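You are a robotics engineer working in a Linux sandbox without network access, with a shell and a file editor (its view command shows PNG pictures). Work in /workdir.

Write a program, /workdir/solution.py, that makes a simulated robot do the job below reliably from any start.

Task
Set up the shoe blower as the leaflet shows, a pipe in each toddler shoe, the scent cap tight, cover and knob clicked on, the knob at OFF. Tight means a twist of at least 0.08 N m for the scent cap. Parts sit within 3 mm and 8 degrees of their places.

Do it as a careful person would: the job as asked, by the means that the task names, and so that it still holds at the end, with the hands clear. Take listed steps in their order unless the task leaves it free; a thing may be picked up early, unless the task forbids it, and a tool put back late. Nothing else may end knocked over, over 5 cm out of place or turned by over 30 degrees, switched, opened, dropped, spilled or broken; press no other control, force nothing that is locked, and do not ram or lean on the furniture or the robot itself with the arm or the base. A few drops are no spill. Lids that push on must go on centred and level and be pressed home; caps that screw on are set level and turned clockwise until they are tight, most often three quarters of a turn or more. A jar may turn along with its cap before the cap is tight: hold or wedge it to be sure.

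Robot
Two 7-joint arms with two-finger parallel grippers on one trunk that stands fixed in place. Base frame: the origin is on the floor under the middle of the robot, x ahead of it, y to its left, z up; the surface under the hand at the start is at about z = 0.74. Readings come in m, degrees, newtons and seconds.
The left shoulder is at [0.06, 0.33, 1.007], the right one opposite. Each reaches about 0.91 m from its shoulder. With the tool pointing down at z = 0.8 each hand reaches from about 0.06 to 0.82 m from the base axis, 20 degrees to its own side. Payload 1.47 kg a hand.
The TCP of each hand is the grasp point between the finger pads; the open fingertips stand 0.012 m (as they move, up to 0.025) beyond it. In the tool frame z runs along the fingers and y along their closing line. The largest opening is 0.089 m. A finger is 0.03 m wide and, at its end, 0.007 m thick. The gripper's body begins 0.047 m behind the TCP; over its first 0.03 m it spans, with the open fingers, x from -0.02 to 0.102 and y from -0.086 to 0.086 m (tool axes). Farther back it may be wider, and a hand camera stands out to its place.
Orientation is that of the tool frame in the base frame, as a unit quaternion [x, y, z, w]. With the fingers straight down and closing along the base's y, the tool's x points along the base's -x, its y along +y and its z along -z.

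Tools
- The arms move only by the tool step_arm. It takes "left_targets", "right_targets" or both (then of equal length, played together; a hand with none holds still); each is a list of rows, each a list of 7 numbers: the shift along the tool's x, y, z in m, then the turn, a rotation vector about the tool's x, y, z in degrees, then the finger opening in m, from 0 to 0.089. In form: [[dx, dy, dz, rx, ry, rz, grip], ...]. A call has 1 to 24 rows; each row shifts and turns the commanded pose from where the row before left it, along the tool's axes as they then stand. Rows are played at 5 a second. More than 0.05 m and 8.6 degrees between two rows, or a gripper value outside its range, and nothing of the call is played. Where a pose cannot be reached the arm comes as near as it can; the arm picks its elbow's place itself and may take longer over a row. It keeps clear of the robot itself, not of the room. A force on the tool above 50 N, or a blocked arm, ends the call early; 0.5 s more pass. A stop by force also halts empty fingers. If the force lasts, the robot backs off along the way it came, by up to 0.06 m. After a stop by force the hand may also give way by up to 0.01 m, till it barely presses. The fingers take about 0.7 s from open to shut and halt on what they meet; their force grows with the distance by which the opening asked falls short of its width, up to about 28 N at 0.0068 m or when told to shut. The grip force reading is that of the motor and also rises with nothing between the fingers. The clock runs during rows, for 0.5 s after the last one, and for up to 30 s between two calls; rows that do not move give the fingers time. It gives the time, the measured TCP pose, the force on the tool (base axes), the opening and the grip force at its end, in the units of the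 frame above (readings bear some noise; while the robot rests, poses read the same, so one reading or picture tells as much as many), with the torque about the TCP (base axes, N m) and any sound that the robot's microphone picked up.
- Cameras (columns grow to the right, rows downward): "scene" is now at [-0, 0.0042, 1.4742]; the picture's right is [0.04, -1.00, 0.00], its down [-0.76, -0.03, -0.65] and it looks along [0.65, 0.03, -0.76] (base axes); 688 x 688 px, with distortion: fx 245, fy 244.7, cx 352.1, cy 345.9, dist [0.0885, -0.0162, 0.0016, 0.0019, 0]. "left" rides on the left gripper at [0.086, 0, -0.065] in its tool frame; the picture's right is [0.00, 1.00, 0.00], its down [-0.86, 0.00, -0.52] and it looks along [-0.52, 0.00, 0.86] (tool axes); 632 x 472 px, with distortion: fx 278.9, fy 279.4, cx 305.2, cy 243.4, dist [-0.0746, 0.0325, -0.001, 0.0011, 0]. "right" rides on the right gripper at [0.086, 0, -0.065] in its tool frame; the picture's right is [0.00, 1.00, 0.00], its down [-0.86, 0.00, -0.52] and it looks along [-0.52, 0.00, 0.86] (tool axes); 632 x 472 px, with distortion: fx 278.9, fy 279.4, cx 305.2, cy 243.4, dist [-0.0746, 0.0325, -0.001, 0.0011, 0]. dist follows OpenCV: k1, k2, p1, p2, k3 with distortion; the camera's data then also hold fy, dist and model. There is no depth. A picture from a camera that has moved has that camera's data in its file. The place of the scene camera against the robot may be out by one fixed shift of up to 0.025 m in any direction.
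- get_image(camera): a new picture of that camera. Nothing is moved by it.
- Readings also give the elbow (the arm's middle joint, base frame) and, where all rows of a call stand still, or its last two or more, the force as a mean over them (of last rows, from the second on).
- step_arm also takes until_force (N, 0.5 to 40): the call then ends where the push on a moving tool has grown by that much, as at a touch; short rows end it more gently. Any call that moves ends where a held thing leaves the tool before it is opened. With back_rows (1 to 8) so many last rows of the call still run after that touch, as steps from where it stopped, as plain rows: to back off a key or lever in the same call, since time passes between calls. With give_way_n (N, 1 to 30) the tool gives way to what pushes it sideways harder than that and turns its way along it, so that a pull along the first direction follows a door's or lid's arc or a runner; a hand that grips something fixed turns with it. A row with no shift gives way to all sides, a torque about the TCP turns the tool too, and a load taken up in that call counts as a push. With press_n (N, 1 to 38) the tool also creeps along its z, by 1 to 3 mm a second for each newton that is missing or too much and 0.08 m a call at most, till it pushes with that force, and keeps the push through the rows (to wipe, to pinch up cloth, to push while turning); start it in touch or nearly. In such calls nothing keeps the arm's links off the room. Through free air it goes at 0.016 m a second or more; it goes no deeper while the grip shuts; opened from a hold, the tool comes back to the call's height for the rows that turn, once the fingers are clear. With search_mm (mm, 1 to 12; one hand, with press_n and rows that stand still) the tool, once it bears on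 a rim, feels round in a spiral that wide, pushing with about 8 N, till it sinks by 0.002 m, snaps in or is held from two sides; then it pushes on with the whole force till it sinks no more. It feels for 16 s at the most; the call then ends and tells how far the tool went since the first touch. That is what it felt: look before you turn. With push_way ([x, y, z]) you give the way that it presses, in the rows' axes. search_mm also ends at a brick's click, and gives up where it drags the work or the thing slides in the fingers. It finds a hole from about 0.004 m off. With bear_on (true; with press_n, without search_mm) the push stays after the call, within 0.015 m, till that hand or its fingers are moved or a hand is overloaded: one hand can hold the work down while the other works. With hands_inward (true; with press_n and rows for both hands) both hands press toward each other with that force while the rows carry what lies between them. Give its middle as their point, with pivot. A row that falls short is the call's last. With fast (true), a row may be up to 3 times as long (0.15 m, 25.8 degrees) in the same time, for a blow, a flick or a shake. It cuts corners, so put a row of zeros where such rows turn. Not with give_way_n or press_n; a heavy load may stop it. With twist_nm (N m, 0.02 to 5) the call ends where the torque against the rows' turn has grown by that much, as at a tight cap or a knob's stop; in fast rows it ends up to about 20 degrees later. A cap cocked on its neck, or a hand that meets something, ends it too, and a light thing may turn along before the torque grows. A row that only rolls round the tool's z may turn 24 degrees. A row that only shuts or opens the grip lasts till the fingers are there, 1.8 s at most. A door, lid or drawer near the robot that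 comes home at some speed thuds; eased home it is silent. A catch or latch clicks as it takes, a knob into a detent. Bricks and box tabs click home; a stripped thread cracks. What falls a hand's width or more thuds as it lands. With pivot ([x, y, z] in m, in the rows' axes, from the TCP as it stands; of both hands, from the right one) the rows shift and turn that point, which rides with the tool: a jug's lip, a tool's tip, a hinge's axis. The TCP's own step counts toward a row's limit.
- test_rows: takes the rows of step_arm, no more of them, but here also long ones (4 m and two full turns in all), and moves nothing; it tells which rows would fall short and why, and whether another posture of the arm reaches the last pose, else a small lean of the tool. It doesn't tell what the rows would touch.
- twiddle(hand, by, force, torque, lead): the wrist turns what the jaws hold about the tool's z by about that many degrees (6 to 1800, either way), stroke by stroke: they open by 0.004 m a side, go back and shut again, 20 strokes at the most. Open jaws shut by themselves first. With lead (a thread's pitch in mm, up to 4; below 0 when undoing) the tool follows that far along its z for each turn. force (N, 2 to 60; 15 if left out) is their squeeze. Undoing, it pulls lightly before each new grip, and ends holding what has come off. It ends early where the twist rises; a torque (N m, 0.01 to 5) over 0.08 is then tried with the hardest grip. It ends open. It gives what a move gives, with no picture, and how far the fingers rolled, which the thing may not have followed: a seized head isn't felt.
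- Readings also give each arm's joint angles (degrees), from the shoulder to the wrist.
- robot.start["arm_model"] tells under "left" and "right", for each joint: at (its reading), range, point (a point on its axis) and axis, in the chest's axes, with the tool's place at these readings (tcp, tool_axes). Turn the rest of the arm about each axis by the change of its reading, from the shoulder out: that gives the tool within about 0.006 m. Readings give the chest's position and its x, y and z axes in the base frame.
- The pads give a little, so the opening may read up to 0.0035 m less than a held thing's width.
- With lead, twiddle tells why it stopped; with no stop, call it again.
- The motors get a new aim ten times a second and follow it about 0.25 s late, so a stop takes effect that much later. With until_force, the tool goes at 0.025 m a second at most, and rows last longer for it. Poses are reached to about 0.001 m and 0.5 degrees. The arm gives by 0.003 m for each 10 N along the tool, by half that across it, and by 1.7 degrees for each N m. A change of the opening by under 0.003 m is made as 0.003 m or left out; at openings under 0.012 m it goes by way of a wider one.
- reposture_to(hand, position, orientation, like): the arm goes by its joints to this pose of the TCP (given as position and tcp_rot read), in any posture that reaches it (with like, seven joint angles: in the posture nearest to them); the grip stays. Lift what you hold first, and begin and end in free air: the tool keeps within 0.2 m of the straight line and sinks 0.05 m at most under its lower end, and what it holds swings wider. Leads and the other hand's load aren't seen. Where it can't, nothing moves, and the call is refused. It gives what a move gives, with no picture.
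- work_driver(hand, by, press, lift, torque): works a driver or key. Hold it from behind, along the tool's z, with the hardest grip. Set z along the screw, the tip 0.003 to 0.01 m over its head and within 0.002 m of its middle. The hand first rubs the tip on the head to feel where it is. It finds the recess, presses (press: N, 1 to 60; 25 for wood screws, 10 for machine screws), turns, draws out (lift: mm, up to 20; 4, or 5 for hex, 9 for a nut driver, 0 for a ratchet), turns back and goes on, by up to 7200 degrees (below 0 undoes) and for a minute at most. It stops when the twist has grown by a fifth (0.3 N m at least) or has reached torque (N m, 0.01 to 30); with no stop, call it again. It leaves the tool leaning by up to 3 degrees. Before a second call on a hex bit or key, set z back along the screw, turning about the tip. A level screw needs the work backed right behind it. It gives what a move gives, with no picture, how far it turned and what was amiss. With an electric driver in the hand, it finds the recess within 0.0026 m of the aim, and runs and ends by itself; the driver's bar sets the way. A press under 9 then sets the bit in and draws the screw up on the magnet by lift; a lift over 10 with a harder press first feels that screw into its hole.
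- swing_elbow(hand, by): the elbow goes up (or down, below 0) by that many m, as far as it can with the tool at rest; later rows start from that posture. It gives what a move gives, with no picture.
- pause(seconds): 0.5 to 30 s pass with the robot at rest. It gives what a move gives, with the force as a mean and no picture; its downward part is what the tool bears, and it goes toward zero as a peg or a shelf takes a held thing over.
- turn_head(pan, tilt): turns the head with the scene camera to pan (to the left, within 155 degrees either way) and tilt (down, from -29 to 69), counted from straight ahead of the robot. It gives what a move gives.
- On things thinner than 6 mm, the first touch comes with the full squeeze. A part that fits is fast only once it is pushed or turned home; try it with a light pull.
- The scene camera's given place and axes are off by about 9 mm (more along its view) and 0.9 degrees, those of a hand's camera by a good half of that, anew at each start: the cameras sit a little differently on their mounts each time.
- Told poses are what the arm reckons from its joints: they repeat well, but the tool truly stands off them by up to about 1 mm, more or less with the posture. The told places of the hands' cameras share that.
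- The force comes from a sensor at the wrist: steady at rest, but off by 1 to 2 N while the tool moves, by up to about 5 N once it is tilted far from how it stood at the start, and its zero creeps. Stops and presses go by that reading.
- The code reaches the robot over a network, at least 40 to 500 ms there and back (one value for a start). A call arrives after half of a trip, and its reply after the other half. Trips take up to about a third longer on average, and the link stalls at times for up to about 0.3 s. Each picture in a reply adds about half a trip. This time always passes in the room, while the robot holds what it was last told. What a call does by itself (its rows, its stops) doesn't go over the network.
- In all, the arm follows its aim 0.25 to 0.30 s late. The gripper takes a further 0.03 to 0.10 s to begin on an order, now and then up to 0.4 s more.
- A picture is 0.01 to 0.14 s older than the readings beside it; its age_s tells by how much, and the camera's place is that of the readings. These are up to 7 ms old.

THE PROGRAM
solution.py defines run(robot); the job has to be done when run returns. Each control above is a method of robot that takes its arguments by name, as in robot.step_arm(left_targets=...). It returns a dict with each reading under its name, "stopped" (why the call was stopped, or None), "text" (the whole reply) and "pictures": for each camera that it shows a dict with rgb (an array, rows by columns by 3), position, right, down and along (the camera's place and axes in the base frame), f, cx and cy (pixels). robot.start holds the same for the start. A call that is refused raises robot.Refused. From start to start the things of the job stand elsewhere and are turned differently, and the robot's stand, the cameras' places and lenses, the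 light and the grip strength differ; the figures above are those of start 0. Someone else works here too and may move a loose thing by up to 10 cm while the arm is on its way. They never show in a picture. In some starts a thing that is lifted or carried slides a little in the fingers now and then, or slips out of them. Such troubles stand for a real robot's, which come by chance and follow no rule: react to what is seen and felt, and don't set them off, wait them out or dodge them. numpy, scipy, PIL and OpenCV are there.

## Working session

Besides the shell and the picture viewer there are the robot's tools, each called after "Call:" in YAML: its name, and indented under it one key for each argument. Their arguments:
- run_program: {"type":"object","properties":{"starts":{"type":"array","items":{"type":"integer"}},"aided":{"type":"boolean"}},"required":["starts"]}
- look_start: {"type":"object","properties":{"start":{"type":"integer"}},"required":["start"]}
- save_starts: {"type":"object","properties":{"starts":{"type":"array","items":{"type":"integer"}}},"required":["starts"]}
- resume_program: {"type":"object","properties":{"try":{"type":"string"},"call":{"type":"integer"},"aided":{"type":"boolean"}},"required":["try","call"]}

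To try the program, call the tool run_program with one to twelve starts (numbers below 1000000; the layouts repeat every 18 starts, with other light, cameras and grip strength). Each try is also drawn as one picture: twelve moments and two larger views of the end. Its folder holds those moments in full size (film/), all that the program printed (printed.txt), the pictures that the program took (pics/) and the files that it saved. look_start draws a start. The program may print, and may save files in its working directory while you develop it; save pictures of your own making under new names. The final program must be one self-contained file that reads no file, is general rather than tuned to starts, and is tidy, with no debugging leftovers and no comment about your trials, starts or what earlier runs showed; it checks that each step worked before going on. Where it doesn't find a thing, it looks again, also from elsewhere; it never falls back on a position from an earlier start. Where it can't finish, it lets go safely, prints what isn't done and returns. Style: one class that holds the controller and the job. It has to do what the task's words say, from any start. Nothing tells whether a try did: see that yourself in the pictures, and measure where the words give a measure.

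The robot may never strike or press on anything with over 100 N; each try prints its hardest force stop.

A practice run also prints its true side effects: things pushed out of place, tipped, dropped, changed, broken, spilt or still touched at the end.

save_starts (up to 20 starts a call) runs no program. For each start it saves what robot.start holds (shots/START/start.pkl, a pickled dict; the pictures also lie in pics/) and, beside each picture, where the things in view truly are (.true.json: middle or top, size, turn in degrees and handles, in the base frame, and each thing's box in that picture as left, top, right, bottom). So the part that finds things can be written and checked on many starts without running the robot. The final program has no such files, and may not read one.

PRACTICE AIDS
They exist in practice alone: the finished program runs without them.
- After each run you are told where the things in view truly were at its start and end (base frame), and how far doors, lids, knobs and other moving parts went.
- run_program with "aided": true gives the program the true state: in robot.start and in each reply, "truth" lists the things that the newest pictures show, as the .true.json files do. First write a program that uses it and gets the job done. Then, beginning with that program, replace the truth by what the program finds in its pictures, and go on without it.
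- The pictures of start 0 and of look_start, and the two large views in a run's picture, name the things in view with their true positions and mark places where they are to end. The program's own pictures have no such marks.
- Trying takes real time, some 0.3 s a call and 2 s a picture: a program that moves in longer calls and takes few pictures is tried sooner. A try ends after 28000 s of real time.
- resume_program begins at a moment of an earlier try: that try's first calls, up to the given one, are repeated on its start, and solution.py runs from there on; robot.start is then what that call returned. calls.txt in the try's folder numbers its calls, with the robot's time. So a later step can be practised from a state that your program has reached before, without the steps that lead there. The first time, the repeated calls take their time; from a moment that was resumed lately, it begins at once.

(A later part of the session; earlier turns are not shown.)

```bash
cd /workdir && cat dev/p3_vision.py
```

```text
# ---------------------------------------------------------------- pictures

BOX = block((0, 0, 0), (1, 1, 1)).triangles / MM
# Doubts in a pose: three shifts and three turns.
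LOOSE = np.repeat([8 * MM, 0.2], 3)
SLID = np.array([12 * MM, 12 * MM, 0.1 * MM, 0.001, 0.001, 0.25])
FINE, WIDE = (4.0, 2.0, 1.2), (14.0, 9.0, 5.0, 3.0, 1.5, 1.2)


def make_view(picture):
    """An undistorted picture with the told place of its camera."""
    lens = np.array([[picture["f"], 0, picture["cx"]], [0, picture.get("fy", picture["f"]), picture["cy"]], [0, 0, 1.0]])
    height, width = picture["rgb"].shape[:2]
    u, v = cv2.initUndistortRectifyMap(lens, np.array(picture.get("dist", np.zeros(5)), float), None, lens,
                                       (width, height), cv2.CV_32FC1)
    rgb = cv2.remap(np.asarray(picture["rgb"], np.float32), u, v, cv2.INTER_CUBIC, borderMode=cv2.BORDER_REPLICATE)
    axes = Rotation.from_matrix(np.column_stack([picture["right"], picture["down"], picture["along"]])).as_matrix()
    told = pose_of(picture["position"], axes)
    valid = (u > 2) & (u < width - 3) & (v > 2) & (v < height - 3)
    valid[:3] = valid[-3:] = valid[:, :3] = valid[:, -3:] = False
    return Record(rgb=cv2.GaussianBlur(np.clip(rgb, 0, 255), (0, 0), 0.7), valid=valid, told=told, lens=lens)


def correct(view, errors):
    """Allows for a camera's errors: three shifts, three turns, two focal lengths and the picture's centre."""
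    view.pose = view.told @ twist(errors[:6])
    view.focal, view.centre = view.lens.diagonal()[:2] * (1 + errors[6:8]), view.lens[:2, 2] + errors[8:]


def settle_view(view, errors, white):
    """Completes a view with its camera's true place, its tones and the gripper's shape in it."""
    correct(view, errors)
    view.white = np.float32(white)
    view.tone = tones(view.rgb / view.white)
    blocks = [apply(view.tool, BOX * (high - low + 2) * MM + (low - 1) * MM) for low, high in hand_blocks(view.opening)]
    view.hand, clear = np.concatenate(blocks), view.valid.astype(np.uint8)
    for corners in blocks:
        pixels, depth = project(view, corners.reshape(-1, 3))
        if np.sum(depth > 5 * MM) > 3:
            cv2.fillConvexPoly(clear, cv2.convexHull(np.clip(pixels[depth > 5 * MM], -3000, 3000).astype(np.int32)), 0)
    view.clear = clear > 0
    return view


def tones(colours):
    """Two measures of hue and one of light."""
    red, green, blue = np.moveaxis(np.log(colours + 0.06, dtype=np.float32), -1, 0)
    return np.stack([red - green, blue - green, np.maximum(np.maximum(red, green), blue)], -1)


def likeness(tone, paint):
    """How well tones suit paints, from 0 to 1."""
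    red, blue, play, dark, bright = np.moveaxis(PALETTE[paint], -1, 0)
    beyond = np.maximum(np.maximum(dark - tone[..., 2], tone[..., 2] - bright), 0) / 0.12
    play = play + 0.09 * np.maximum(-1.25 - tone[..., 2], 0)
    return (1 + (((tone[..., 0] - red) ** 2 + (tone[..., 1] - blue) ** 2) / play ** 2 + beyond ** 2) ** 2 / 8) ** -1


def project(view, points):
    local = (points - view.pose[:3, 3]) @ view.pose[:3, :3]
    return local[..., :2] / np.maximum(local[..., 2:], 1e-3) * view.focal + view.centre, local[..., 2]


def shows(view, point):
    """Whether a point lies well within a picture, and near enough."""
    pixel, depth = project(view, point)
    return bool(0.05 < depth < 0.5 and np.all(np.abs(pixel - view.centre) < 0.8 * view.centre))


def lookup(image, pixels):
    """Nearest values of an image; pixels outside it take the border's."""
    column = np.clip(np.rint(pixels[..., 0]), 0, image.shape[1] - 1).astype(np.intp)
    return image[np.clip(np.rint(pixels[..., 1]), 0, image.shape[0] - 1).astype(np.intp), column]


def hidden(view, points, triangles, margin=0.8 * MM):
    """Which points lie behind any of the triangles."""
    pixels, depth = project(view, points)
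    corners, far = project(view, triangles)
    low, high = corners.min(1), corners.max(1)
    edge1, edge2 = corners[:, 1] - corners[:, 0], corners[:, 2] - corners[:, 0]
    area = edge1[:, 0] * edge2[:, 1] - edge1[:, 1] * edge2[:, 0]
    near = np.flatnonzero((far.min(1) > 5 * MM) & (area < -1e-6) & (high > pixels.min(0, initial=1e9)).all(1)
                          & (low < pixels.max(0, initial=-1e9)).all(1))
    u, v = pixels[:, :1], pixels[:, 1:]
    i, j = np.nonzero((u >= low[near, 0]) & (u <= high[near, 0]) & (v >= low[near, 1]) & (v <= high[near, 1]))
    j = near[j]
    offset = pixels[i] - corners[j, 0]
    s = (offset[:, 0] * edge2[j, 1] - offset[:, 1] * edge2[j, 0]) / area[j]
    t = (offset[:, 1] * edge1[j, 0] - offset[:, 0] * edge1[j, 1]) / area[j]
    nearness = (1 - s - t) / far[j, 0] + s / far[j, 1] + t / far[j, 2]
    covered = (s >= 0) & (t >= 0) & (s + t <= 1) & (nearness * (depth[i] - margin) > 1)
    return np.bincount(i[covered], minlength=len(points)) > 0


def outline(view, mesh, pose, screens=()):
    """The visible edge samples of a mesh: pixels, directions across them and the paints on both sides."""
    eye = apply(inverse(pose), view.pose[None, :3, 3])
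    facing = np.einsum("nsj,nj->ns", mesh.sides, eye - mesh.points) > 0
    index = np.flatnonzero((facing[:, 0] != facing[:, 1]) | (facing[:, 0] & mesh.sharp))
    points = apply(pose, mesh.points[index])
    pixels, depth = project(view, points)
    keep = lookup(view.valid, pixels) & (depth > 0.03)
    keep[keep] = ~hidden(view, points[keep], np.concatenate([apply(pose, mesh.triangles), view.hand, *screens]))
    index, points, pixels = index[keep], points[keep], pixels[keep]
    along = (project(view, points + 1e-4 * mesh.tangents[index] @ pose[:3, :3].T)[0] - pixels) / 1e-4
    return Record(index=index, points=points, pixels=pixels, across=unit(along) @ [[0, -1], [1, 0]],
                  coats=np.where(facing[index], mesh.coats[index], ANY),
                  weight=np.minimum(np.linalg.norm(along, axis=1) * mesh.length[index], 6.0))


def colour_steps(view, line, reach):
    """The strongest steps in colour across each edge sample: their offsets in pixels and their credit."""
    offsets = np.arange(-reach - 3, reach + 3.1)
    grid = line.pixels[:, None] + offsets[:, None] * line.across[:, None]
    sideways = (line.across @ [[0, -1], [1, 0]])[:, None]
    strip = sum(cv2.remap(view.rgb, (grid + k * sideways).astype(np.float32), None, cv2.INTER_LINEAR,
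                          borderMode=cv2.BORDER_REPLICATE) for k in (-1.3, 0, 1.3)) / 3
    slope = np.linalg.norm(strip[:, 2:] - strip[:, :-2], axis=2) / 2
    before, middle, after = slope[:, 1:-3], slope[:, 2:-2], slope[:, 3:-1]
    place = offsets[3:-3] + np.clip((before - after) / np.minimum(before + after - 2 * middle, -1e-6) / 2, -0.5, 0.5)
    credit = (middle >= before) * (middle > after) * middle ** 2 / (middle ** 2 + 3.5 ** 2)
    tone = tones(strip / view.white)
    credit *= (0.2 + 0.8 * likeness(tone[:, 5:-1], line.coats[:, :1])) * (0.2 + 0.8 * likeness(tone[:, 1:-5], line.coats[:, 1:]))
    best = np.argsort(-credit, axis=1)[:, :4]
    return np.take_along_axis(place, best, 1), np.take_along_axis(credit, best, 1)


def motion_across(view, line, pivot):
    """Pixels that the samples move across their edges for a shift and a turn about the pivot."""
    local = (line.points - view.pose[:3, 3]) @ view.pose[:3, :3]
    lateral = line.across * view.focal / local[:, 2:]
    push = np.column_stack([lateral, -np.sum(lateral * local[:, :2], 1) / local[:, 2]]) @ view.pose[:3, :3].T
    return np.column_stack([push, np.cross(line.points - pivot, push)])


def step_toward(rows, blur, doubt, drift):
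    """The change of some values that draws edge samples onto the steps near them.

    rows hold the samples' motions for each value, their weights and their steps; drift is the change made so far.
    """
    motion, weight, places, credit = map(np.concatenate, zip(*rows))
    stiffness, change = np.diag(1 / np.square(doubt)), np.zeros(len(doubt))
    for narrowing in (1.0, 1.0, 0.8, 0.8, 0.6, 0.6):
        share = credit * np.exp(-0.5 * ((places - (motion @ change)[:, None]) / (blur * narrowing)) ** 2)
        total = share.sum(1) + 1e-9
        weighted = motion.T * (weight / (6 * blur ** 2) * total / (total + 0.25))
        change = np.linalg.solve(weighted @ motion + stiffness, weighted @ ((share * places).sum(1) / total) - stiffness @ drift)
    return change


def fit(mesh, pose, views, screens, doubt, blurs=(4.0, 2.0, 1.0), axes=np.eye(3)):
    """Moves a mesh until its edges lie on the pictures' edges.

    screens are triangles that may hide it; doubt is that in the first pose, along and about the given axes.
    """
    first, middle, axes = pose, mesh.skin.mean(0, keepdims=True), np.kron(np.eye(2), axes)
    for blur in blurs:
        pivot = apply(pose, middle)[0]
        lines = [(view, outline(view, mesh, pose, screens)) for view in views]
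        rows = [(motion_across(view, line, pivot) @ axes, line.weight, *colour_steps(view, line, int(2.5 * blur) + 1))
                for view, line in lines if len(line.weight)]
        if rows:
            drift = np.r_[pivot - apply(first, middle)[0], Rotation.from_matrix(pose[:3, :3] @ first[:3, :3].T).as_rotvec()]
            pose = shift(pivot) @ twist(axes @ step_toward(rows, blur, doubt, drift @ axes)) @ shift(-pivot) @ pose
    return pose


def agreement(mesh, pose, views, screens):
    """How well the pictures bear out a pose, from 0 to 1."""
    edges, seen, colour, skin = 0.0, 1e-9, 0.0, 1e-9
    every = slice(None, None, len(mesh.skin) // 250 + 1)
    points, normals, paints = apply(pose, mesh.skin[every]), mesh.normals[every] @ pose[:3, :3].T, mesh.paints[every]
    for view in views:
        line = outline(view, mesh, pose, screens)
        if len(line.weight) == 0:
            continue
        places, credit = colour_steps(view, line, 3)
        edges += line.weight @ np.max(credit * np.exp(-0.5 * (places / 1.2) ** 2), 1)
        seen += line.weight.sum()
        pixels, depth = project(view, points)
        weight = np.sum(normals * unit(view.pose[:3, 3] - points), 1) * lookup(view.valid, pixels) * (paints != ANY) / depth ** 2
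        shown = np.flatnonzero((weight > 0) & (depth > 0.03))
        shown = shown[~hidden(view, points[shown], np.concatenate([apply(pose, mesh.triangles), view.hand, *screens]))]
        colour += weight[shown] @ likeness(lookup(view.tone, pixels[shown]), paints[shown])
        skin += weight[shown].sum()
    return edges / (seen + 60) * np.sqrt(colour / skin)


def imprint(view, mesh, pose, screens):
    """The mesh with those edges that a picture truly shows, and where it shows them: it finds the thing again from that side."""
    line = outline(view, mesh, pose, screens)
    if len(line.weight) == 0:
        return mesh
    places, credit = colour_steps(view, line, 6)
    credit *= np.exp(-0.5 * (places / 3) ** 2)
    keep = credit.max(1) > 0.12
    offsets = np.take_along_axis(places, credit.argmax(1)[:, None], 1) * line.across / view.focal * project(view, line.points)[1][:, None]
    points, index = apply(inverse(pose), line.points + offsets @ view.pose[:3, :2].T)[keep], line.index[keep]
    toward = unit(apply(inverse(pose), view.pose[None, :3, 3]) - points)
    return Record(**{**vars(mesh), "triangles": mesh.triangles[:0], "points": points, "tangents": mesh.tangents[index], "coats": line.coats[keep],
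                     "sides": np.stack([toward, toward], 1), "sharp": keep[keep], "length": mesh.length[index]})


def best_fit(mesh, views, screens, guesses, axes=np.eye(3)):
    """The score and pose of the best fit from some guesses (pose, doubt, blurs); a later one has to be clearly better."""
    best = (-1.0, None)
    for pose, doubt, blurs in guesses:
        pose = fit(mesh, pose, views, screens, doubt, blurs, axes)
        score = agreement(mesh, pose, views, screens)
        if score > 1.12 * best[0]:
            best = (score, pose)
    return best


def paint_peaks(views, paint, radius, low, high, most):
    """Places in a box that several pictures show in one paint, the best first."""
    grid = np.stack(np.meshgrid(*[np.arange(a, b, 5 * MM) for a, b in zip(low, high)], indexing="ij"), -1)
    votes, voters = np.zeros((2,) + grid.shape[:3], np.float32)
    for view in views:
        pixels, depth = project(view, grid)
        seen = lookup(view.clear, pixels) & (depth > 0.05) & (depth < 0.6)
        votes += seen * lookup(likeness(view.tone, paint), pixels)
        voters += seen
    share, width = (votes / (voters + 1)) ** 2, radius / (10 * MM)
    strength = gaussian_filter(share, width) - gaussian_filter(share, 2.5 * width)
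    peaks = (strength == maximum_filter(strength, 2 * int(width) + 3)) & (strength > 0.01)
    return grid[peaks][np.argsort(-strength[peaks])[:most]]


def rough_scores(mesh, poses, views, width=3.5 * MM):
    """A quick, forgiving score for many poses: the right paint inside the outline and another colour outside it."""
    edge, every = slice(None, None, len(mesh.points) // 500 + 1), slice(None, None, len(mesh.skin) // 70 + 1)
    points, sides, coats = mesh.points[edge], mesh.sides[edge], mesh.coats[edge]
    skin, normals, paints = mesh.skin[every], mesh.normals[every], mesh.paints[every]
    sums = np.zeros((4, len(poses)))
    for view in views:
        eyes = apply(inverse(poses), view.pose[None, :3, 3])[:, 0]

        def pixels_of(which, local):
            pixels, depth = project(view, np.einsum("nij,nj->ni", poses[which, :3, :3], local) + poses[which, :3, 3])
            return pixels, lookup(view.clear, pixels) * (depth > 0.03) * 0.3 / np.maximum(depth, 0.15)

        facing = np.einsum("pj,nsj->pns", eyes, sides, optimize=True) > np.einsum("nsj,nj->ns", sides, points)
        which, index = np.nonzero(facing[..., 0] != facing[..., 1])
        ray, out = unit(points[index] - eyes[which]), sides[index].sum(1)
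        out = unit(out - ray * np.sum(out * ray, 1, keepdims=True)) * width
        (inner, weight), (outer, _) = pixels_of(which, points[index] - out), pixels_of(which, points[index] + out)
        step = np.sum((lookup(view.rgb, inner) - lookup(view.rgb, outer)) ** 2, 1)
        coat = coats[index, facing[which, index, 1].astype(int)]
        value = likeness(lookup(view.tone, inner), coat) * step / (step + 20.0 ** 2)
        value *= 1 - 0.6 * likeness(lookup(view.tone, outer), coat) * (coat != ANY)
        sums[:2] += [np.bincount(which, w, len(poses)) for w in (weight * value, weight)]
        which, index = np.nonzero((eyes @ normals.T > np.sum(normals * skin, 1)) & (paints != ANY))
        pixels, weight = pixels_of(which, skin[index] - normals[index] * MM)
        sums[2:] += [np.bincount(which, w, len(poses)) for w in (weight * likeness(lookup(view.tone, pixels), paints[index]), weight)]
    return (sums[0] / (sums[1] + 20) + 0.1) * sums[2] / (sums[3] + 15)


def likely_poses(kind, views, low, high, most):
    """Rough poses of things of one kind within a box whose bottom is the table, the likeliest first."""
    random = np.random.default_rng(0)
    anchors = paint_peaks(views, kind.paint, kind.radius, low, high, 2 * most + 6)
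    if len(anchors) == 0:
        return []
    poses = np.concatenate(shift(anchors)[:, None, None] @ kind.rests)
    middle = kind.mesh.skin.mean(0)
    for keep, play in ((8, 1.0), (6, 0.7), (5, 0.5), (4, 0.3), (4, 0.0)):
        height = apply(poses, kind.hull)[..., 2].min(-1) - low[2]
        aloft = height > 30 * MM
        poses[..., 2, 3] += np.where(aloft, 0, np.clip(height, 0, 8 * MM) - height)
        scores = rough_scores(kind.mesh, poses.reshape(-1, 4, 4), views).reshape(aloft.shape) * np.where(aloft, 0.7, 1)
        best = np.argsort(-scores.max(1))[:keep * (most + 1)]
        poses = np.take_along_axis(poses[best], np.argsort(-scores[best])[:, :4, None, None], 1)
        if play:
            changes = random.normal(size=(64, 6)) * play * np.repeat([4 * MM, 0.12], 3)
            changes[:4] = 0
            poses = np.tile(poses, (1, 16, 1, 1)) @ shift(middle) @ twist(changes) @ shift(-middle)
    return poses[:, 0]


def turned_to_marks(kind, pose, views):
    """Of the poses with the same outline, the one whose light and dark marks the pictures show."""
    poses = pose @ kind.lookalikes
    credit = np.zeros(len(poses))
    for view, (light, dark, normal, contrast) in product(views, kind.marks):
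        (light, _), (dark, depth) = project(view, apply(poses, light)), project(view, apply(poses, dark))
        facing = poses[:, :3, :3] @ normal @ unit(view.pose[:3, 3] - pose[:3, 3])
        weight = np.maximum(facing - 0.25, 0) * lookup(view.clear, light).all(1) * lookup(view.clear, dark).all(1) / depth[:, 0] ** 2
        pale = lookup(view.rgb[..., 1], light).mean(1) if light.size else 0.2 * view.white[1]
        ratio = (pale + 8) / (lookup(view.rgb[..., 1], dark).mean(1) + 8)
        credit += weight * np.tanh((np.log(ratio) / contrast - 1) / 3)
    return poses[np.argmax(credit)]


def levelled(kind, pose):
    """The pose turned about the part's middle until its most upright axis is plumb."""
    axis = pose[:3, np.argmax(np.abs(pose[2, :3]))]
    middle = apply(pose, kind.mesh.skin).mean(0)
    return shift(middle) @ pose_of(np.zeros(3), turn_onto(axis * np.sign(axis[2]), UP)) @ shift(-middle) @ pose


def rested(kind, pose, supports):
    """The pose laid flat on the nearest of some heights, if it is nearly so."""
    level = levelled(kind, pose)
    above = apply(level, kind.hull)[:, 2].min() - np.array(supports)
    for flat in (shift(0, 0, -above[np.argmin(np.abs(above))]) @ level, level):
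        if np.linalg.norm(apply(flat, kind.hull) - apply(pose, kind.hull), axis=1).max() < 3 * MM:
            return flat
    return pose


def refined(kind, pose, views, screens):
    """The best fit near a rough pose, and its score."""
    tries = []
    wide = (8.0, 5.0, 3.0, 1.5, 1.0)
    for start, blurs in ((pose, (3.0, 1.5, 1.0)), (pose, wide), (levelled(kind, pose), wide[1:])):
        end = fit(kind.mesh, start, views, screens, LOOSE, blurs)
        tries.append((agreement(kind.mesh, end, views, screens), end))
    return max(tries, key=lambda entry: entry[0])


def without(view, things):
    """The view with these things blotted out."""
    blot = np.zeros(view.clear.shape, np.uint8)
    for thing in things:
        pixels, depth = project(view, apply(thing.pose, thing.kind.mesh.skin))
        column, row = np.rint(pixels[lookup(view.valid, pixels) & (depth > 0.03)]).astype(int).T
        blot[row, column] = 1
    blot = cv2.erode(cv2.dilate(blot, np.ones((11, 11), np.uint8)), np.ones((9, 9), np.uint8))
    return Record(**{**vars(view), "clear": view.clear & (blot == 0)})


def screens_of(things):
    return [apply(thing.pose, thing.kind.mesh.triangles) for thing in things]


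def sunk_into(kind, pose, thing):
    """The share of a part's top and sides that would lie in another thing."""
    points = apply(inverse(thing.pose) @ pose, kind.mesh.skin[kind.mesh.normals @ pose[2, :3] > -0.5][::6])
    distance, nearest = thing.kind.tree.query(points)
    depth = np.sum((thing.kind.mesh.skin[nearest] - points) * thing.kind.mesh.normals[nearest], 1)
    return np.mean((depth > -1.5 * MM) & (distance < np.maximum(4 * MM, 1.5 * depth)))


def seek(kind, views, low, high, known, wanted):
    """Finds up to so many things of one kind within a box, besides the known things."""
    found = []
    while len(found) < wanted:
        count, alike = len(found), [thing for thing in known + found if kind.paint in thing.kind.mesh.paints]
        screens = screens_of(known + found)
        rough = likely_poses(kind, [without(view, alike) for view in views], low, high, wanted - count)
        fits = [fit(kind.mesh, pose, views, screens, LOOSE) for pose in rough
                if all(sunk_into(kind, pose, thing) < 0.5 for thing in alike)]
        scores = np.array([agreement(kind.mesh, pose, views, screens) for pose in fits])
        for index in np.argsort(-scores):
            if len(found) < wanted and all(sunk_into(kind, fits[index], thing) < 0.2 for thing in known + found):
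                score, pose = refined(kind, fits[index], views, screens_of(known + found))
                if score < kind.least * (1.3 if len(found) > count else 1):
                    break
                found.append(Record(kind=kind, pose=turned_to_marks(kind, pose, views), score=score))
        if len(found) == count:
            break
    return found
```

```bash
cd /workdir && cat dev/p4_things.py dev/p5_plan.py
```

```text
# ---------------------------------------------------------------- the blower and its parts

SPIGOTS, CUPS = (150, 55, -55, -150), (0, -58, -116, -174)
NECK, SHAFT, SLOT = (62, -20), (62, -140), (62, 125)
DECK, SHOE_X = 45, -123
TABLE, MAT = 0.74, 6 * MM
SUPPORTS = (TABLE, TABLE + 8 * MM)


def blower_mesh():
    rounding = [(55.2 + 4.7 * np.cos(a), 205.1 + 4.7 * np.cos(a), 40.3 + 4.7 * np.sin(a)) for a in np.radians([0, 30, 60, 90])]
    body = casing([(59.9, 209.8, 6), *rounding, (0, 0, DECK)], CREAM, (31.4, 0), 6 * MM)
    spigots = [lathe([(10.85, DECK), (10.85, 62.4), (9.5, 64.7), (0, 64.7)], BLACK, (0, y)) for y in SPIGOTS]
    neck = lathe([(16.45, DECK), (16.45, 70.7), (12.45, 70.7), (12.45, DECK)], BLACK, NECK)
    slot = casing([(10.8, 43.7, DECK), (10.8, 43.7, 72), (7.6, 40.5, 72), (7.6, 40.5, DECK)], BLACK, SLOT)
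    side = [(-41.4, 0), (-45.1, 16.8), (-65.3, 26), (-105.9, 26), (-154, 33.6), (-190.9, 27.3), (-204.8, 0)]
    sole = np.array(side + [(x, -y) for x, y in side[-2:0:-1]])
    outlines = [stroke(sole + (0, y), 6.4, 4.1, PINK if y > 0 else SKY) for y in SPIGOTS]
    return joined(body, neck, slot, *spigots, *outlines)


def reach_of(opening):
    """How far the finger tips stand beyond the tool's centre."""
    return np.sqrt(0.055 ** 2 - (opening / 2 - 0.0085) ** 2) - 0.0297


def hand_blocks(opening):
    """The fingers, their links and the gripper's body as boxes in the tool frame."""
    half, end = opening / 2 / MM, reach_of(opening) / MM
    finger = ((15, 0, 7, 0, 42), (10, 7, 13, 12, 42), (15, -2, 20, 36, 56), (17, 0, 32, 49, 75),
              (15, 25, 42 - 0.11 * half, 57 + 0.18 * half, 85), (12, 25, 52 - 0.22 * half, 65 + 0.3 * half, 100))
    boxes = [((-x, side * (half + inner), end - back), (x, side * (half + outer), end - front))
             for side in (1, -1) for x, inner, outer, front, back in finger]
    return np.sort(boxes + [((-37, -52, -160), (37, 52, -47))], axis=1)


def tips_mesh(opening):
    """The finger tips as the hand's camera sees them against the room."""
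    half, end = opening / 2 / MM, reach_of(opening) / MM
    mesh = joined(*[loft([oblong(x, y, end - back, (0, side * (half + out)))
                          for x, y, out, back in ((10.4, 7, 4.9, 36), (14.55, 3.85, 3.7, 1.6), (0, 0, 3.7, 1.6))], BLACK)
                    for side in (1, -1)])
    mesh.sharp[:] = False
    return mesh


def pipe_mesh():
    """A U of tube: its bar runs from the origin along -x, the plug stands below the origin and the nozzle below the far end."""
    plug = [(np.eye(4), radius, z) for radius, z in ((0, -41.5), (10.7, -41.5), (10.7, -25), (13.9, -25), (13.9, -20), (10.5, -20))]
    bends = [(shift(x, 0, -15) @ spin(1, -first - angle) @ shift(15, 0, 0), 10.5, 0)
             for x, first in ((-15, 0), (-70, 90)) for angle in range(0, 91, 15)]
    nozzle = [(shift(-85, 0, 0) @ spin(1, 180), radius, z) for radius, z in ((10.5, 35.5), (10.5, 43), (7.3, 49.5), (5.9, 71), (0, 71))]
    rings = [apply(frame, circle(radius, z, corners=20)) for frame, radius, z in plug + bends + nozzle]
    return loft(rings, [GREY] * (len(rings) - 5) + [ORANGE] * 4)


def shoe_mesh(paint):
    """A shoe with its toe toward +x."""
    rings = np.array([mirrored(np.column_stack(ring)) for ring in (
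        ((-77.5, -72, -53.5, -28, -2, 28, 55, 73, 77.5), (0, 13, 18.5, 21, 24.5, 28, 22, 9, 0), [0] * 9),
        ((-78.5, -73.5, -53.5, -28, -2, 28, 56, 75, 78), (0, 13.5, 20, 20, 23.5, 27.5, 24, 11, 0), (8.5, 8, 8, 10, 10, 10, 9, 10, 10)),
        ((-76, -70.5, -54, -30, -4, 26, 51, 70, 73), (0, 12.5, 19.5, 21, 22.5, 26, 21.5, 10.5, 0), (28, 28, 26, 28, 28, 24, 21, 20, 19)),
        ((-73, -68, -54, -34, -10, 8, 22, 31, 33), (0, 12, 17, 17, 16, 14.5, 11, 6, 0), (48, 47, 44, 44, 46, 43, 39, 38, 38)),
        ((-71, -67, -54, -33.5, -14, -12, -16, -18, -19), (0, 12, 18.5, 19, 13, 14, 10, 5.5, 0), (53, 53, 49, 46, 52, 55, 57.5, 59.5, 60)))])
    body = loft([rings[0] * (1, 0, 1), *rings, rings[-1] * (0.5, 0, 0) + (-20, 0, 25)], [ANY, WHITE, paint, paint, paint, ANY], 4 * MM)
    body.sharp = (body.coats[:, 0] != body.coats[:, 1]) & ((body.points[:, 2] < 0.03) | (body.points[:, 0] > -0.02))
    return joined(body, cord(np.roll(rings[-1], 8, 0)[:17], 2.3, WHITE))


def filter_mesh():
    profile = ((0, 0, -6.8), (34.7, 17.6, -6.8), (39.9, 22.4, -6.8), (39.9, 22.4, 6.8), (34.7, 17.6, 6.8), (0, 0, 6.8))
    return loft([np.roll(oblong(*ring), 1, 1) for ring in profile], [WHITE, AZURE, AZURE, AZURE, WHITE])


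def make_kind(name, mesh, count=1, paint=ANY, anchors=((0, 0, 0),), radius=12, leans=((0, 0), (90, 0)), period=180, least=0.3,
              lookalikes=(np.eye(4),), marks=()):
    """A kind of part and how to find it.

    anchors are points amid the paint that it is sought by, leans are turns about x and y that it may rest at, and
    marks (light points, dark points, their normal, their contrast) tell its lookalike poses apart.
    """
    headings = spin(2, np.arange(0, period, 15))[:, None]
    rests = np.array([np.concatenate(headings @ spin(0, x) @ spin(1, y) @ shift(np.multiply(anchors, -MM))) for x, y in leans])
    corners = mesh.triangles.reshape(-1, 3)
    ways = np.array([way for way in product((-1, -0.4, 0, 0.4, 1), repeat=3) if any(way)])
    return Record(name=name, mesh=mesh, count=count, paint=paint, radius=radius * MM, rests=rests, least=least,
                  lookalikes=np.array(lookalikes), hull=corners[np.unique(np.argmax(corners @ ways.T, 0))], tree=cKDTree(mesh.skin),
                  marks=[(np.multiply(light, MM), np.multiply(dark, MM), normal, contrast) for light, dark, normal, contrast in marks])


def lattice(xs, ys, zs):
    return np.array(list(product(xs, ys, zs)), float)


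BLOWER = make_kind("blower", blower_mesh())
CARTRIDGE = make_kind("cartridge", lathe([(0, -21), (10.75, -21), (11.85, -18), (11.85, 18), (10.75, 21), (0, 21)], GREEN), 1, GREEN,
                      lattice([0], [0], [-8, 0, 8]), least=0.35)
FILTER = make_kind("filter", filter_mesh(), 1, AZURE, lattice([0], range(-32, 33, 16), [14]), leans=((0, 0), (0, 90), (0, -90)), least=0.25)
KNOB = make_kind("knob", lathe([(0, -9.7), (15.8, -9.7), (15.8, 5), (14.85, 9.9), (0, 9.9)], RED), 1, RED, period=360,
                 lookalikes=np.concatenate(spin(0, [0, 180])[:, None] @ spin(2, np.arange(0, 360, 1.5))),
                 marks=[(lattice(range(4, 14), (-0.7, 0, 0.7), [10.5]), lattice(range(4, 12), (-6, 6), [9.9]), UP, 0.2)])
CAP = make_kind("cap", lathe([(0, -15), (20, -15), (20, 15), (0, 15)], GREEN), 1, GREEN, radius=18, least=0.35,
                lookalikes=spin(0, [0, 180]), marks=[(circle(18.7, -15), circle(13, -15), -UP, 0.15)])
COVER = make_kind("cover", block((-13.9, -46.9, -14.5), (13.9, 46.9, 14.5), SLATE), 1, SLATE, lattice([0], range(-32, 33, 16), [0]), 16,
                  leans=[(0, 0)], least=0.4, lookalikes=spin(1, [0, 90, 180, 270]),
                  marks=[(lattice((-5, 0, 5), np.arange(-31.5, 32, 7), [14.5]), lattice((-5, 0, 5), range(-35, 36, 7), [14.5]), UP, 0.06),
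                         (np.zeros((0, 3)), lattice((-5, 0, 5), range(-35, 36, 7), [-14.5]), -UP, 0.6)])
RISER = make_kind("riser", lathe([(11.2, -25), (15, -25), (15, 25), (11.2, 25), (11.2, -25)], [CREAM, CREAM, CREAM, ANY]), 4, CREAM,
                  lattice([0], [0], [-8, 0, 8]), 15, least=0.4)
RED_SHOE, BLUE_SHOE = (make_kind(name, shoe_mesh(paint), 2, paint, lattice((0, 15, 30, 45), [0], [27]), 28,
                                 ((0, 0), (90, 0), (-90, 0)), 360, 0.23) for name, paint in (("red shoe", RED), ("blue shoe", BLUE)))
PIPE = make_kind("pipe", pipe_mesh(), 4, ORANGE, [(-85, 0, -52)], 9, list(product((0, -30, 30, -60, 60, -90, 90), (0, 20, -20))), 360)
TRAY = make_kind("tray", joined(block((-299.3, -199.7, 0), (29.2, 29, 8), ANY, 5 * MM),
                                *[lathe([(15, 8), (15, 45), (11.5, 45), (11.5, 8)], [GREY, GREY, ANY], (0, y)) for y in CUPS]))
PARTS = (RED_SHOE, BLUE_SHOE, RISER, FILTER, CAP, CARTRIDGE, KNOB, PIPE, COVER)


def spot_blower(view):
    """The blower's rough pose, from the pink and blue outlines on its mat, and how well they match."""
    def sharpened(warmth):
        return (gaussian_filter(warmth, 1.6) - gaussian_filter(warmth, 5)).astype(np.float32)

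    cell, half, mesh = 3 * MM, 80, BLOWER.mesh
    grid = np.stack(np.meshgrid(np.arange(0.1, 1.1, cell), np.arange(-0.7, 0.7, cell), [TABLE + MAT], indexing="ij"), -1)[:, :, 0]
    pixels, depth = project(view, grid)
    tone = lookup(view.tone, pixels)
    warmth = sharpened(np.clip(tone[..., 0] - tone[..., 1], -0.4, 0.4) * lookup(view.clear, pixels) * (depth > 0.05))
    energy = cv2.matchTemplate(warmth ** 2, np.ones((2 * half + 1,) * 2, np.float32), cv2.TM_CCORR)
    printed, best = np.isin(mesh.paints, (PINK, SKY)), (-1.0, None)
    for yaw in range(-60, 61, 3):
        frame = spin(2, yaw) @ shift(-SHOE_X * MM, 0, 0)
        row, column = np.rint(apply(frame, mesh.skin[printed])[:, :2] / cell + half).astype(int).T
        pattern = np.zeros((2 * half + 1,) * 2)
        pattern[row, column] = np.where(mesh.paints[printed] == PINK, 1, -1)
        pattern = sharpened(pattern)
        matches = cv2.matchTemplate(warmth, pattern / np.linalg.norm(pattern), cv2.TM_CCORR) / np.sqrt(energy + 0.013)
        _, match, _, (column, row) = cv2.minMaxLoc(matches)
        if match > best[0]:
            best = (match, shift(*grid[row + half, column + half, :2], TABLE) @ frame)
    return best


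def spot_tray(views, things):
    """The tray, from the pipes that still stand in its cups; a list of one or none."""
    screens, tries = screens_of(things), []
    standing = [thing.pose for thing in things if thing.kind is PIPE and tilt_of(thing.pose) < 5]
    for pipe, y in product(standing[:2], CUPS):
        pose = shift(*pipe[:2, 3], TABLE) @ spin(2, yaw_of(pipe)) @ shift(0, -y * MM, 0)
        pose = fit(TRAY.mesh, pose, views, screens, SLID, (6.0, 3.0, 1.5))
        tries.append(Record(kind=TRAY, pose=pose, score=agreement(TRAY.mesh, pose, views, screens)))
    return sorted((tray for tray in tries if tray.score > TRAY.least), key=lambda tray: -tray.score)[:1]


def deck_colour(views, pose):
    """The colour of the blower's top, which serves as white."""
    points, colours = apply(pose, lattice((22, 28, 34, 40), range(-195, 196, 10), [DECK]) * MM), []
    for view in views:
        pixels, depth = project(view, points)
        colours.append(lookup(view.rgb, pixels)[lookup(view.clear, pixels) & (depth > 0.05)])
    return np.percentile(np.concatenate(colours), 65, axis=0)


def calibrate(views, errors, pose, blurs, screens=()):
    """Finds a camera's errors (of its place and lens), and where the blower stands, from its edges and the finger tips'."""
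    doubt = np.r_[[10 * MM] * 3, [0.012] * 3, 0.01, 0.01, 2.5, 2.5, 0.05, 0.05, 0.1 * MM, 2e-4, 2e-4, 0.01]
    first, values = shift(*pose[:2, 3], TABLE) @ spin(2, yaw_of(pose)), np.r_[errors, np.zeros(6)]
    for blur in blurs:
        pose, rows = first @ twist(values[10:]), []
        for view in views:
            correct(view, values[:10])
            bare = Record(**{**vars(view), "hand": view.hand[:0]})
            lines = [(outline(view, BLOWER.mesh, pose, screens), 1)]
            lines += [(outline(bare, tips_mesh(view.opening), view.tool), 0)] * (blur < 5)
            for line, fixed in lines:
                if len(line.weight):
                    motion = np.c_[-motion_across(view, line, view.pose[:3, 3]) @ np.kron(np.eye(2), view.pose[:3, :3]),
                                   (line.pixels - view.centre) * line.across, line.across,
                                   motion_across(view, line, pose[:3, 3]) @ np.kron(np.eye(2), pose[:3, :3]) * fixed]
                    rows.append((motion, line.weight, *colour_steps(view, line, int(2.5 * blur) + 1)))
        values += step_toward(rows, blur, doubt, values)
    return values[:10], first @ twist(values[10:])

# ---------------------------------------------------------------- grasps

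PITCHES = (-40, -30, -20, -10, 0, 10, 20, 30)
ROUND = spin(2, np.arange(0, 360, 15))
HALF_TURN = spin(2, [0, 180])
STAND_OFF, HOVER = 0.07, 0.04


def pinch(frame, width, flaw, pitch=0.0, slide=0.0, depth=0.0, spare=12):
    """A grasp across the frame's y axis, with finger tips that end so deep beyond its origin."""
    pose = frame @ hand_at((0, 0, 0), 0, pitch) @ shift(-slide * MM, 0, depth * MM - reach_of(width * MM))
    return Record(pose=pose, width=width * MM, opening=min((width + spare) * MM, OPEN), flaw=flaw + (pitch / 40) ** 2)


def upright_pinches(width, low, slide, pitches=PITCHES, frames=(np.eye(4),)):
    """Grasps about a part's z axis whose lowest corner is at a given height; slide moves that corner toward the axis."""
    sines = np.sin(np.radians(pitches))
    return [pinch(frame @ shift(0, 0, (low + (15 - slide * abs(sine)) * abs(sine)) * MM), width, 0, pitch, slide * sine)
            for frame in frames for pitch, sine in zip(pitches, sines)]


def shoe_pinches():
    return [pinch(shift(x * MM, 0, 0.026) @ spin(2, heading) @ spin(0, roll), 44, flaw + (roll / 14) ** 2, pitch, depth=10, spare=20)
            for (x, flaw), heading, roll, pitch in product(((-20, 0), (-45, 1.5), (5, 1)), (0, 180), (-38, -27, -14, 0, 14, 27, 38), (-45, -30, -15, 0, 15, 30))]


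def pipe_pinches():
    bar = [pinch(shift(x * MM, 0, 0) @ spin(2, heading) @ spin(0, roll), 21, flaw + (heading == 0) + (roll / 45) ** 2, pitch, depth=depth)
           for (x, flaw), heading, (roll, depth), pitch in product(
               ((-28, 0), (-55, 1)), (0, 180), [(roll, 9 - abs(roll) / 15) for roll in range(-90, 91, 15)], (-30, -15, 0, 15))]
    leg = [pinch(shift(-0.085, 0, -0.036) @ spin(2, heading), 21, 1.5, pitch, slide=-3 * np.sign(pitch))
           for heading, pitch in product((90, -90), (-75, -65, -55, 55, 65))]
    return bar + leg


def teach(kind, grasps, twins, stances=(np.eye(4),), turns=(0,)):
    """Gives a kind its grasps, its symmetries and the poses in which it can be set down at the origin."""
    kind.grasps, kind.twins = grasps, np.array(twins)
    kind.stances = [shift(0, 0, -apply(stance, kind.hull)[:, 2].min()) @ spin(2, turn) @ stance for stance in stances for turn in turns]


END_FOR_END = spin(0, [0, 180])[:, None]
EVERY_30 = range(0, 360, 30)
ACROSS = (spin(2, 90),)
teach(CARTRIDGE, upright_pinches(23.6, 6.5, 14) + upright_pinches(23.6, -16, -3, (-50, -60, -70)), np.concatenate(END_FOR_END @ ROUND))
teach(RISER, upright_pinches(30, 0, 10) + upright_pinches(30, -14, 0, (-50, -60, -70)), np.concatenate(END_FOR_END @ ROUND))
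teach(FILTER, upright_pinches(13.6, 7, 0, frames=ACROSS) + upright_pinches(79.8, 7, 10) + upright_pinches(79.8, -19, -8, (-55, -65)),
      np.concatenate(END_FOR_END @ HALF_TURN), turns=range(0, 180, 30))
teach(KNOB, upright_pinches(31, -6.5, 14, frames=ROUND) + upright_pinches(31, -7, 8, (-55, -65), ROUND[::2]), [np.eye(4)],
      (np.eye(4), spin(1, 90)), EVERY_30)
teach(CAP, upright_pinches(40, -7, 10) + upright_pinches(40, -12, 0, (-55, -65, -115, -125)), ROUND, (np.eye(4), spin(1, 90)), EVERY_30)
teach(COVER, upright_pinches(27.8, -4, 0, frames=ACROSS) + upright_pinches(27.8, -9, 0, (-45, -55), spin(1, [0, 180]) @ ACROSS[0])
      + upright_pinches(29, -9, 0, (-45, -55), spin(1, 90) @ spin(2, [90, -90])), HALF_TURN, (np.eye(4), spin(0, 90)), EVERY_30)
teach(PIPE, pipe_pinches(), [np.eye(4)], spin(0, [90, -90]) @ shift(0.04, 0, 0.02), range(0, 360, 45))
for shoe in (RED_SHOE, BLUE_SHOE):
    teach(shoe, shoe_pinches(), [np.eye(4)], turns=range(0, 360, 45))


# ---------------------------------------------------------------- room to move

BEHIND_FINGERS = np.array([((75, -25, -100), (110, 25, -62)), ((-58, -25, -120), (-33, 25, -83))])
CORNERS = np.array(list(product((0, 1), repeat=3)))
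DETOURS = [(0.0, ()), *product((0.0, 0.04, 0.09, 0.16), ((0.5,), (0.15, 0.85), (0.0, 0.5, 1.0), (0.0, 0.25, 0.5, 0.75, 1.0)))]
LEAFLET = apply(shift(0.116, 0, 0.114) @ spin(1, 30), lattice([0], range(-210, 211, 10), range(0, 330, 10)) * MM)
FURNITURE = np.r_[LEAFLET, block((114, -234, 0), (290, 234, 112), spacing=8 * MM).skin, lattice(range(-212, -28, 8), range(-212, 213, 8), [6]) * MM]


def scene_of(things):
    """Points on everything that the hands must keep clear of; the finger tips may brush the mat and the tray."""
    points = np.concatenate([SHOULDER["left"][None] * UP] + [
        apply(thing.pose, np.r_[thing.kind.mesh.skin, FURNITURE] if thing.kind is BLOWER else thing.kind.mesh.skin[::3]) for thing in things])
    points[points[:, 2] < TABLE + 9 * MM, 2] -= 3 * MM
    return Record(points=points, tree=cKDTree(points))


def clearances(tools, opening, points, floor=TABLE, far=0.03):
    """For each tool pose, how far each box of the gripper stays from the points and from the floor."""
    boxes = np.r_[hand_blocks(opening), BEHIND_FINGERS] * MM
    corners = apply(tools, (boxes[:, :1] + CORNERS * (boxes[:, 1:] - boxes[:, :1])).reshape(-1, 3))
    points = points[np.all((points > corners.min((0, 1)) - far) & (points < corners.max((0, 1)) + far), 1)]
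    floors = np.where(boxes[:, 1, 2] > reach_of(opening) - 0.02, floor - 3 * MM, TABLE + 0.01)
    least = np.minimum(corners[..., 2].reshape(len(tools), -1, 8).min(-1) - floors, far)
    local = apply(inverse(tools).astype(np.float32), points.astype(np.float32))
    which, index = np.nonzero(np.all((local > boxes.min((0, 1)) - far) & (local < boxes.max((0, 1)) + far), -1))
    local = local[which, index]
    for box, (low, high) in enumerate(boxes):
        np.minimum.at(least[:, box], which, np.linalg.norm(np.maximum(np.maximum(low - local, local - high), 0), axis=1))
    return least


def arm_clearance(chain, scene):
    """How far the arm's links stay from the scene and the table."""
    points = np.concatenate([chain[..., 1:-1, :] + share * np.diff(chain[..., 1:, :], axis=-2) for share in (0, 0.33, 0.67)], -2)
    return np.minimum(scene.tree.query(points, distance_upper_bound=0.15)[0], points[..., 2] - TABLE).min(-1) - 0.05


def strains(hand, tools, scene):
    """The least strain with which an arm reaches each tool pose."""
    joints, strain = postures(hand, tools, 8.0)
    best, strain = joints[np.arange(len(tools)), strain.argmin(1)], strain.min(1)
    usable = np.isfinite(strain)
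    strain[usable] += np.where(arm_clearance(forward(hand, best[usable])[1], scene) > 0.012, 0, np.inf)
    return strain


def efforts(tools, opening, scene, floor=TABLE, hands=HANDS):
    """For each hand, how hard it is to come to each tool pose, work there and leave; infinite where it can't."""
    effort = np.tile(np.where(tools[:, 2, 2] < -0.1, 0.0, np.inf), (len(hands), 1))
    for poses, weight in ((tools, 3.0), (shift(0, 0, 1.5 * HOVER) @ tools, 0.0), (tools @ shift(0, 0, -STAND_OFF), 0.0)):
        for row, hand in zip(effort, hands):
            index = np.flatnonzero(np.isfinite(row))
            row[index] += strains(hand, poses[index], scene) / 3 if len(index) else 0
        index = np.flatnonzero(np.isfinite(effort.min(0)))
        for some in np.array_split(index, len(index) // 40 + 1) if len(index) else ():
            room = clearances(poses[some], opening, scene.points, floor, 0.01)
            effort[:, some] += np.where(room.min(1) > 1.5 * MM, weight * np.sum((1 - room / 0.01) ** 2, 1), np.inf)
    return effort


def grasp_efforts(kind, pose, scene):
    """The efforts of a part's grasps at one pose, by hand, twin and grasp."""
    tools = pose @ kind.twins[:, None] @ np.array([grasp.pose for grasp in kind.grasps])
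    openings = np.array([grasp.opening for grasp in kind.grasps])
    floor = np.clip(apply(pose, kind.hull)[:, 2].min(), TABLE, TABLE + 8 * MM)
    effort = np.full((2,) + tools.shape[:2], np.inf)
    for opening in np.unique(openings):
        chosen = np.broadcast_to(openings == opening, tools.shape[:2])
        effort[:, chosen] = efforts(tools[chosen], opening, scene, floor)
    return effort


def first_carry(thing, goals, stations, scene):
    """The first carry of the cheapest way to bring a part to one of its goals, setting it down at stations if need be."""
    kind, carry = thing.kind, 3.0 + np.array([grasp.flaw for grasp in thing.kind.grasps])
    here, there = grasp_efforts(kind, thing.pose, scene), [grasp_efforts(kind, goal.pose, scene) for goal in goals]
    places, onward = goals, np.array([goal.flaw for goal in goals])
    if np.min(here.min(1) + np.min(there, 2) + carry) > 7.5:
        places, there = goals + stations, there + [grasp_efforts(kind, station.pose, scene) for station in stations]
        least = np.min(there, 2)
        links = np.min(least[:, None] + least + carry, (2, 3))[len(goals):]
        onward = np.r_[onward, np.full(len(stations), np.inf)]
        for _ in range(2):
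            onward[len(goals):] = np.min(links + onward, 1)
    total = here.min(1) + np.min(there, 2) + carry + onward[:, None, None]
    place, side, grasp = np.unravel_index(total.argmin(), total.shape)
    return Record(cost=total.min(), thing=thing, hand=HANDS[side], grasp=kind.grasps[grasp], place=places[place],
                  start=thing.pose @ kind.twins[here[side, :, grasp].argmin()],
                  end=places[place].pose @ kind.twins[there[place][side, :, grasp].argmin()])


def drawn_to(hand, joints, position):
    """Joint angles near these that bring the tool to a position."""
    weights = np.array([1, 1, 1, 1, 0.4, 0.4, 0.1])
    for _ in range(5):
        places = forward(hand, joints + np.r_[np.zeros((1, 7)), np.diag(weights)])[0][:, :3, 3]
        slopes = (places[1:] - places[0]).T
        step = slopes.T @ np.linalg.solve(slopes @ slopes.T + 1e-6 * np.eye(3), position - places[0])
        joints = np.clip(joints + weights * step, LOWEST + 3, HIGHEST - 3)
    return joints


def joint_path(hand, first, last, height, shares):
    """Postures from the first to the last, by way of some that hold the tool so much above the higher end."""
    a, b = forward(hand, [first, last])[0][:, :3, 3]
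    return [first, *[drawn_to(hand, first + share * (last - first), np.r_[a[:2] + share * (b - a)[:2], max(a[2], b[2]) + height])
                     for share in shares], last]


def is_free(hand, path, opening, load, scene):
    """Whether the arm, the gripper and its load stay clear along a path; near its ends they may be as close as they are there."""
    pieces = [np.linspace(a, b, int(np.abs(b - a).max() / 3) + 6) for a, b in zip(path, path[1:])]
    for piece in pieces:
        places = forward(hand, piece)[0][:, :3, 3]
        astray = np.linalg.norm(places - np.linspace(places[0], places[-1], len(places)), axis=1)
        if astray.max() > 0.15 or places[:, 2].min() < min(places[0, 2], places[-1, 2]) - 0.035:
            return False
    tools, chain = forward(hand, np.concatenate(pieces))
    rooms = [arm_clearance(chain, scene), clearances(tools, opening, scene.points).min(1)]
    if len(load):
        points = apply(tools, load)
        rooms.append(np.minimum(scene.tree.query(points, distance_upper_bound=0.03)[0], points[..., 2] - TABLE - 8 * MM).min(1))
    gone = [np.linalg.norm(tools[:, :3, 3] - tools[end, :3, 3], axis=1) for end in (0, -1)]
    return all(np.all(room > np.minimum(0.025, np.minimum(room[0] + 0.2 * gone[0], room[-1] + 0.2 * gone[1]) - 3 * MM)) for room in rooms)
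```

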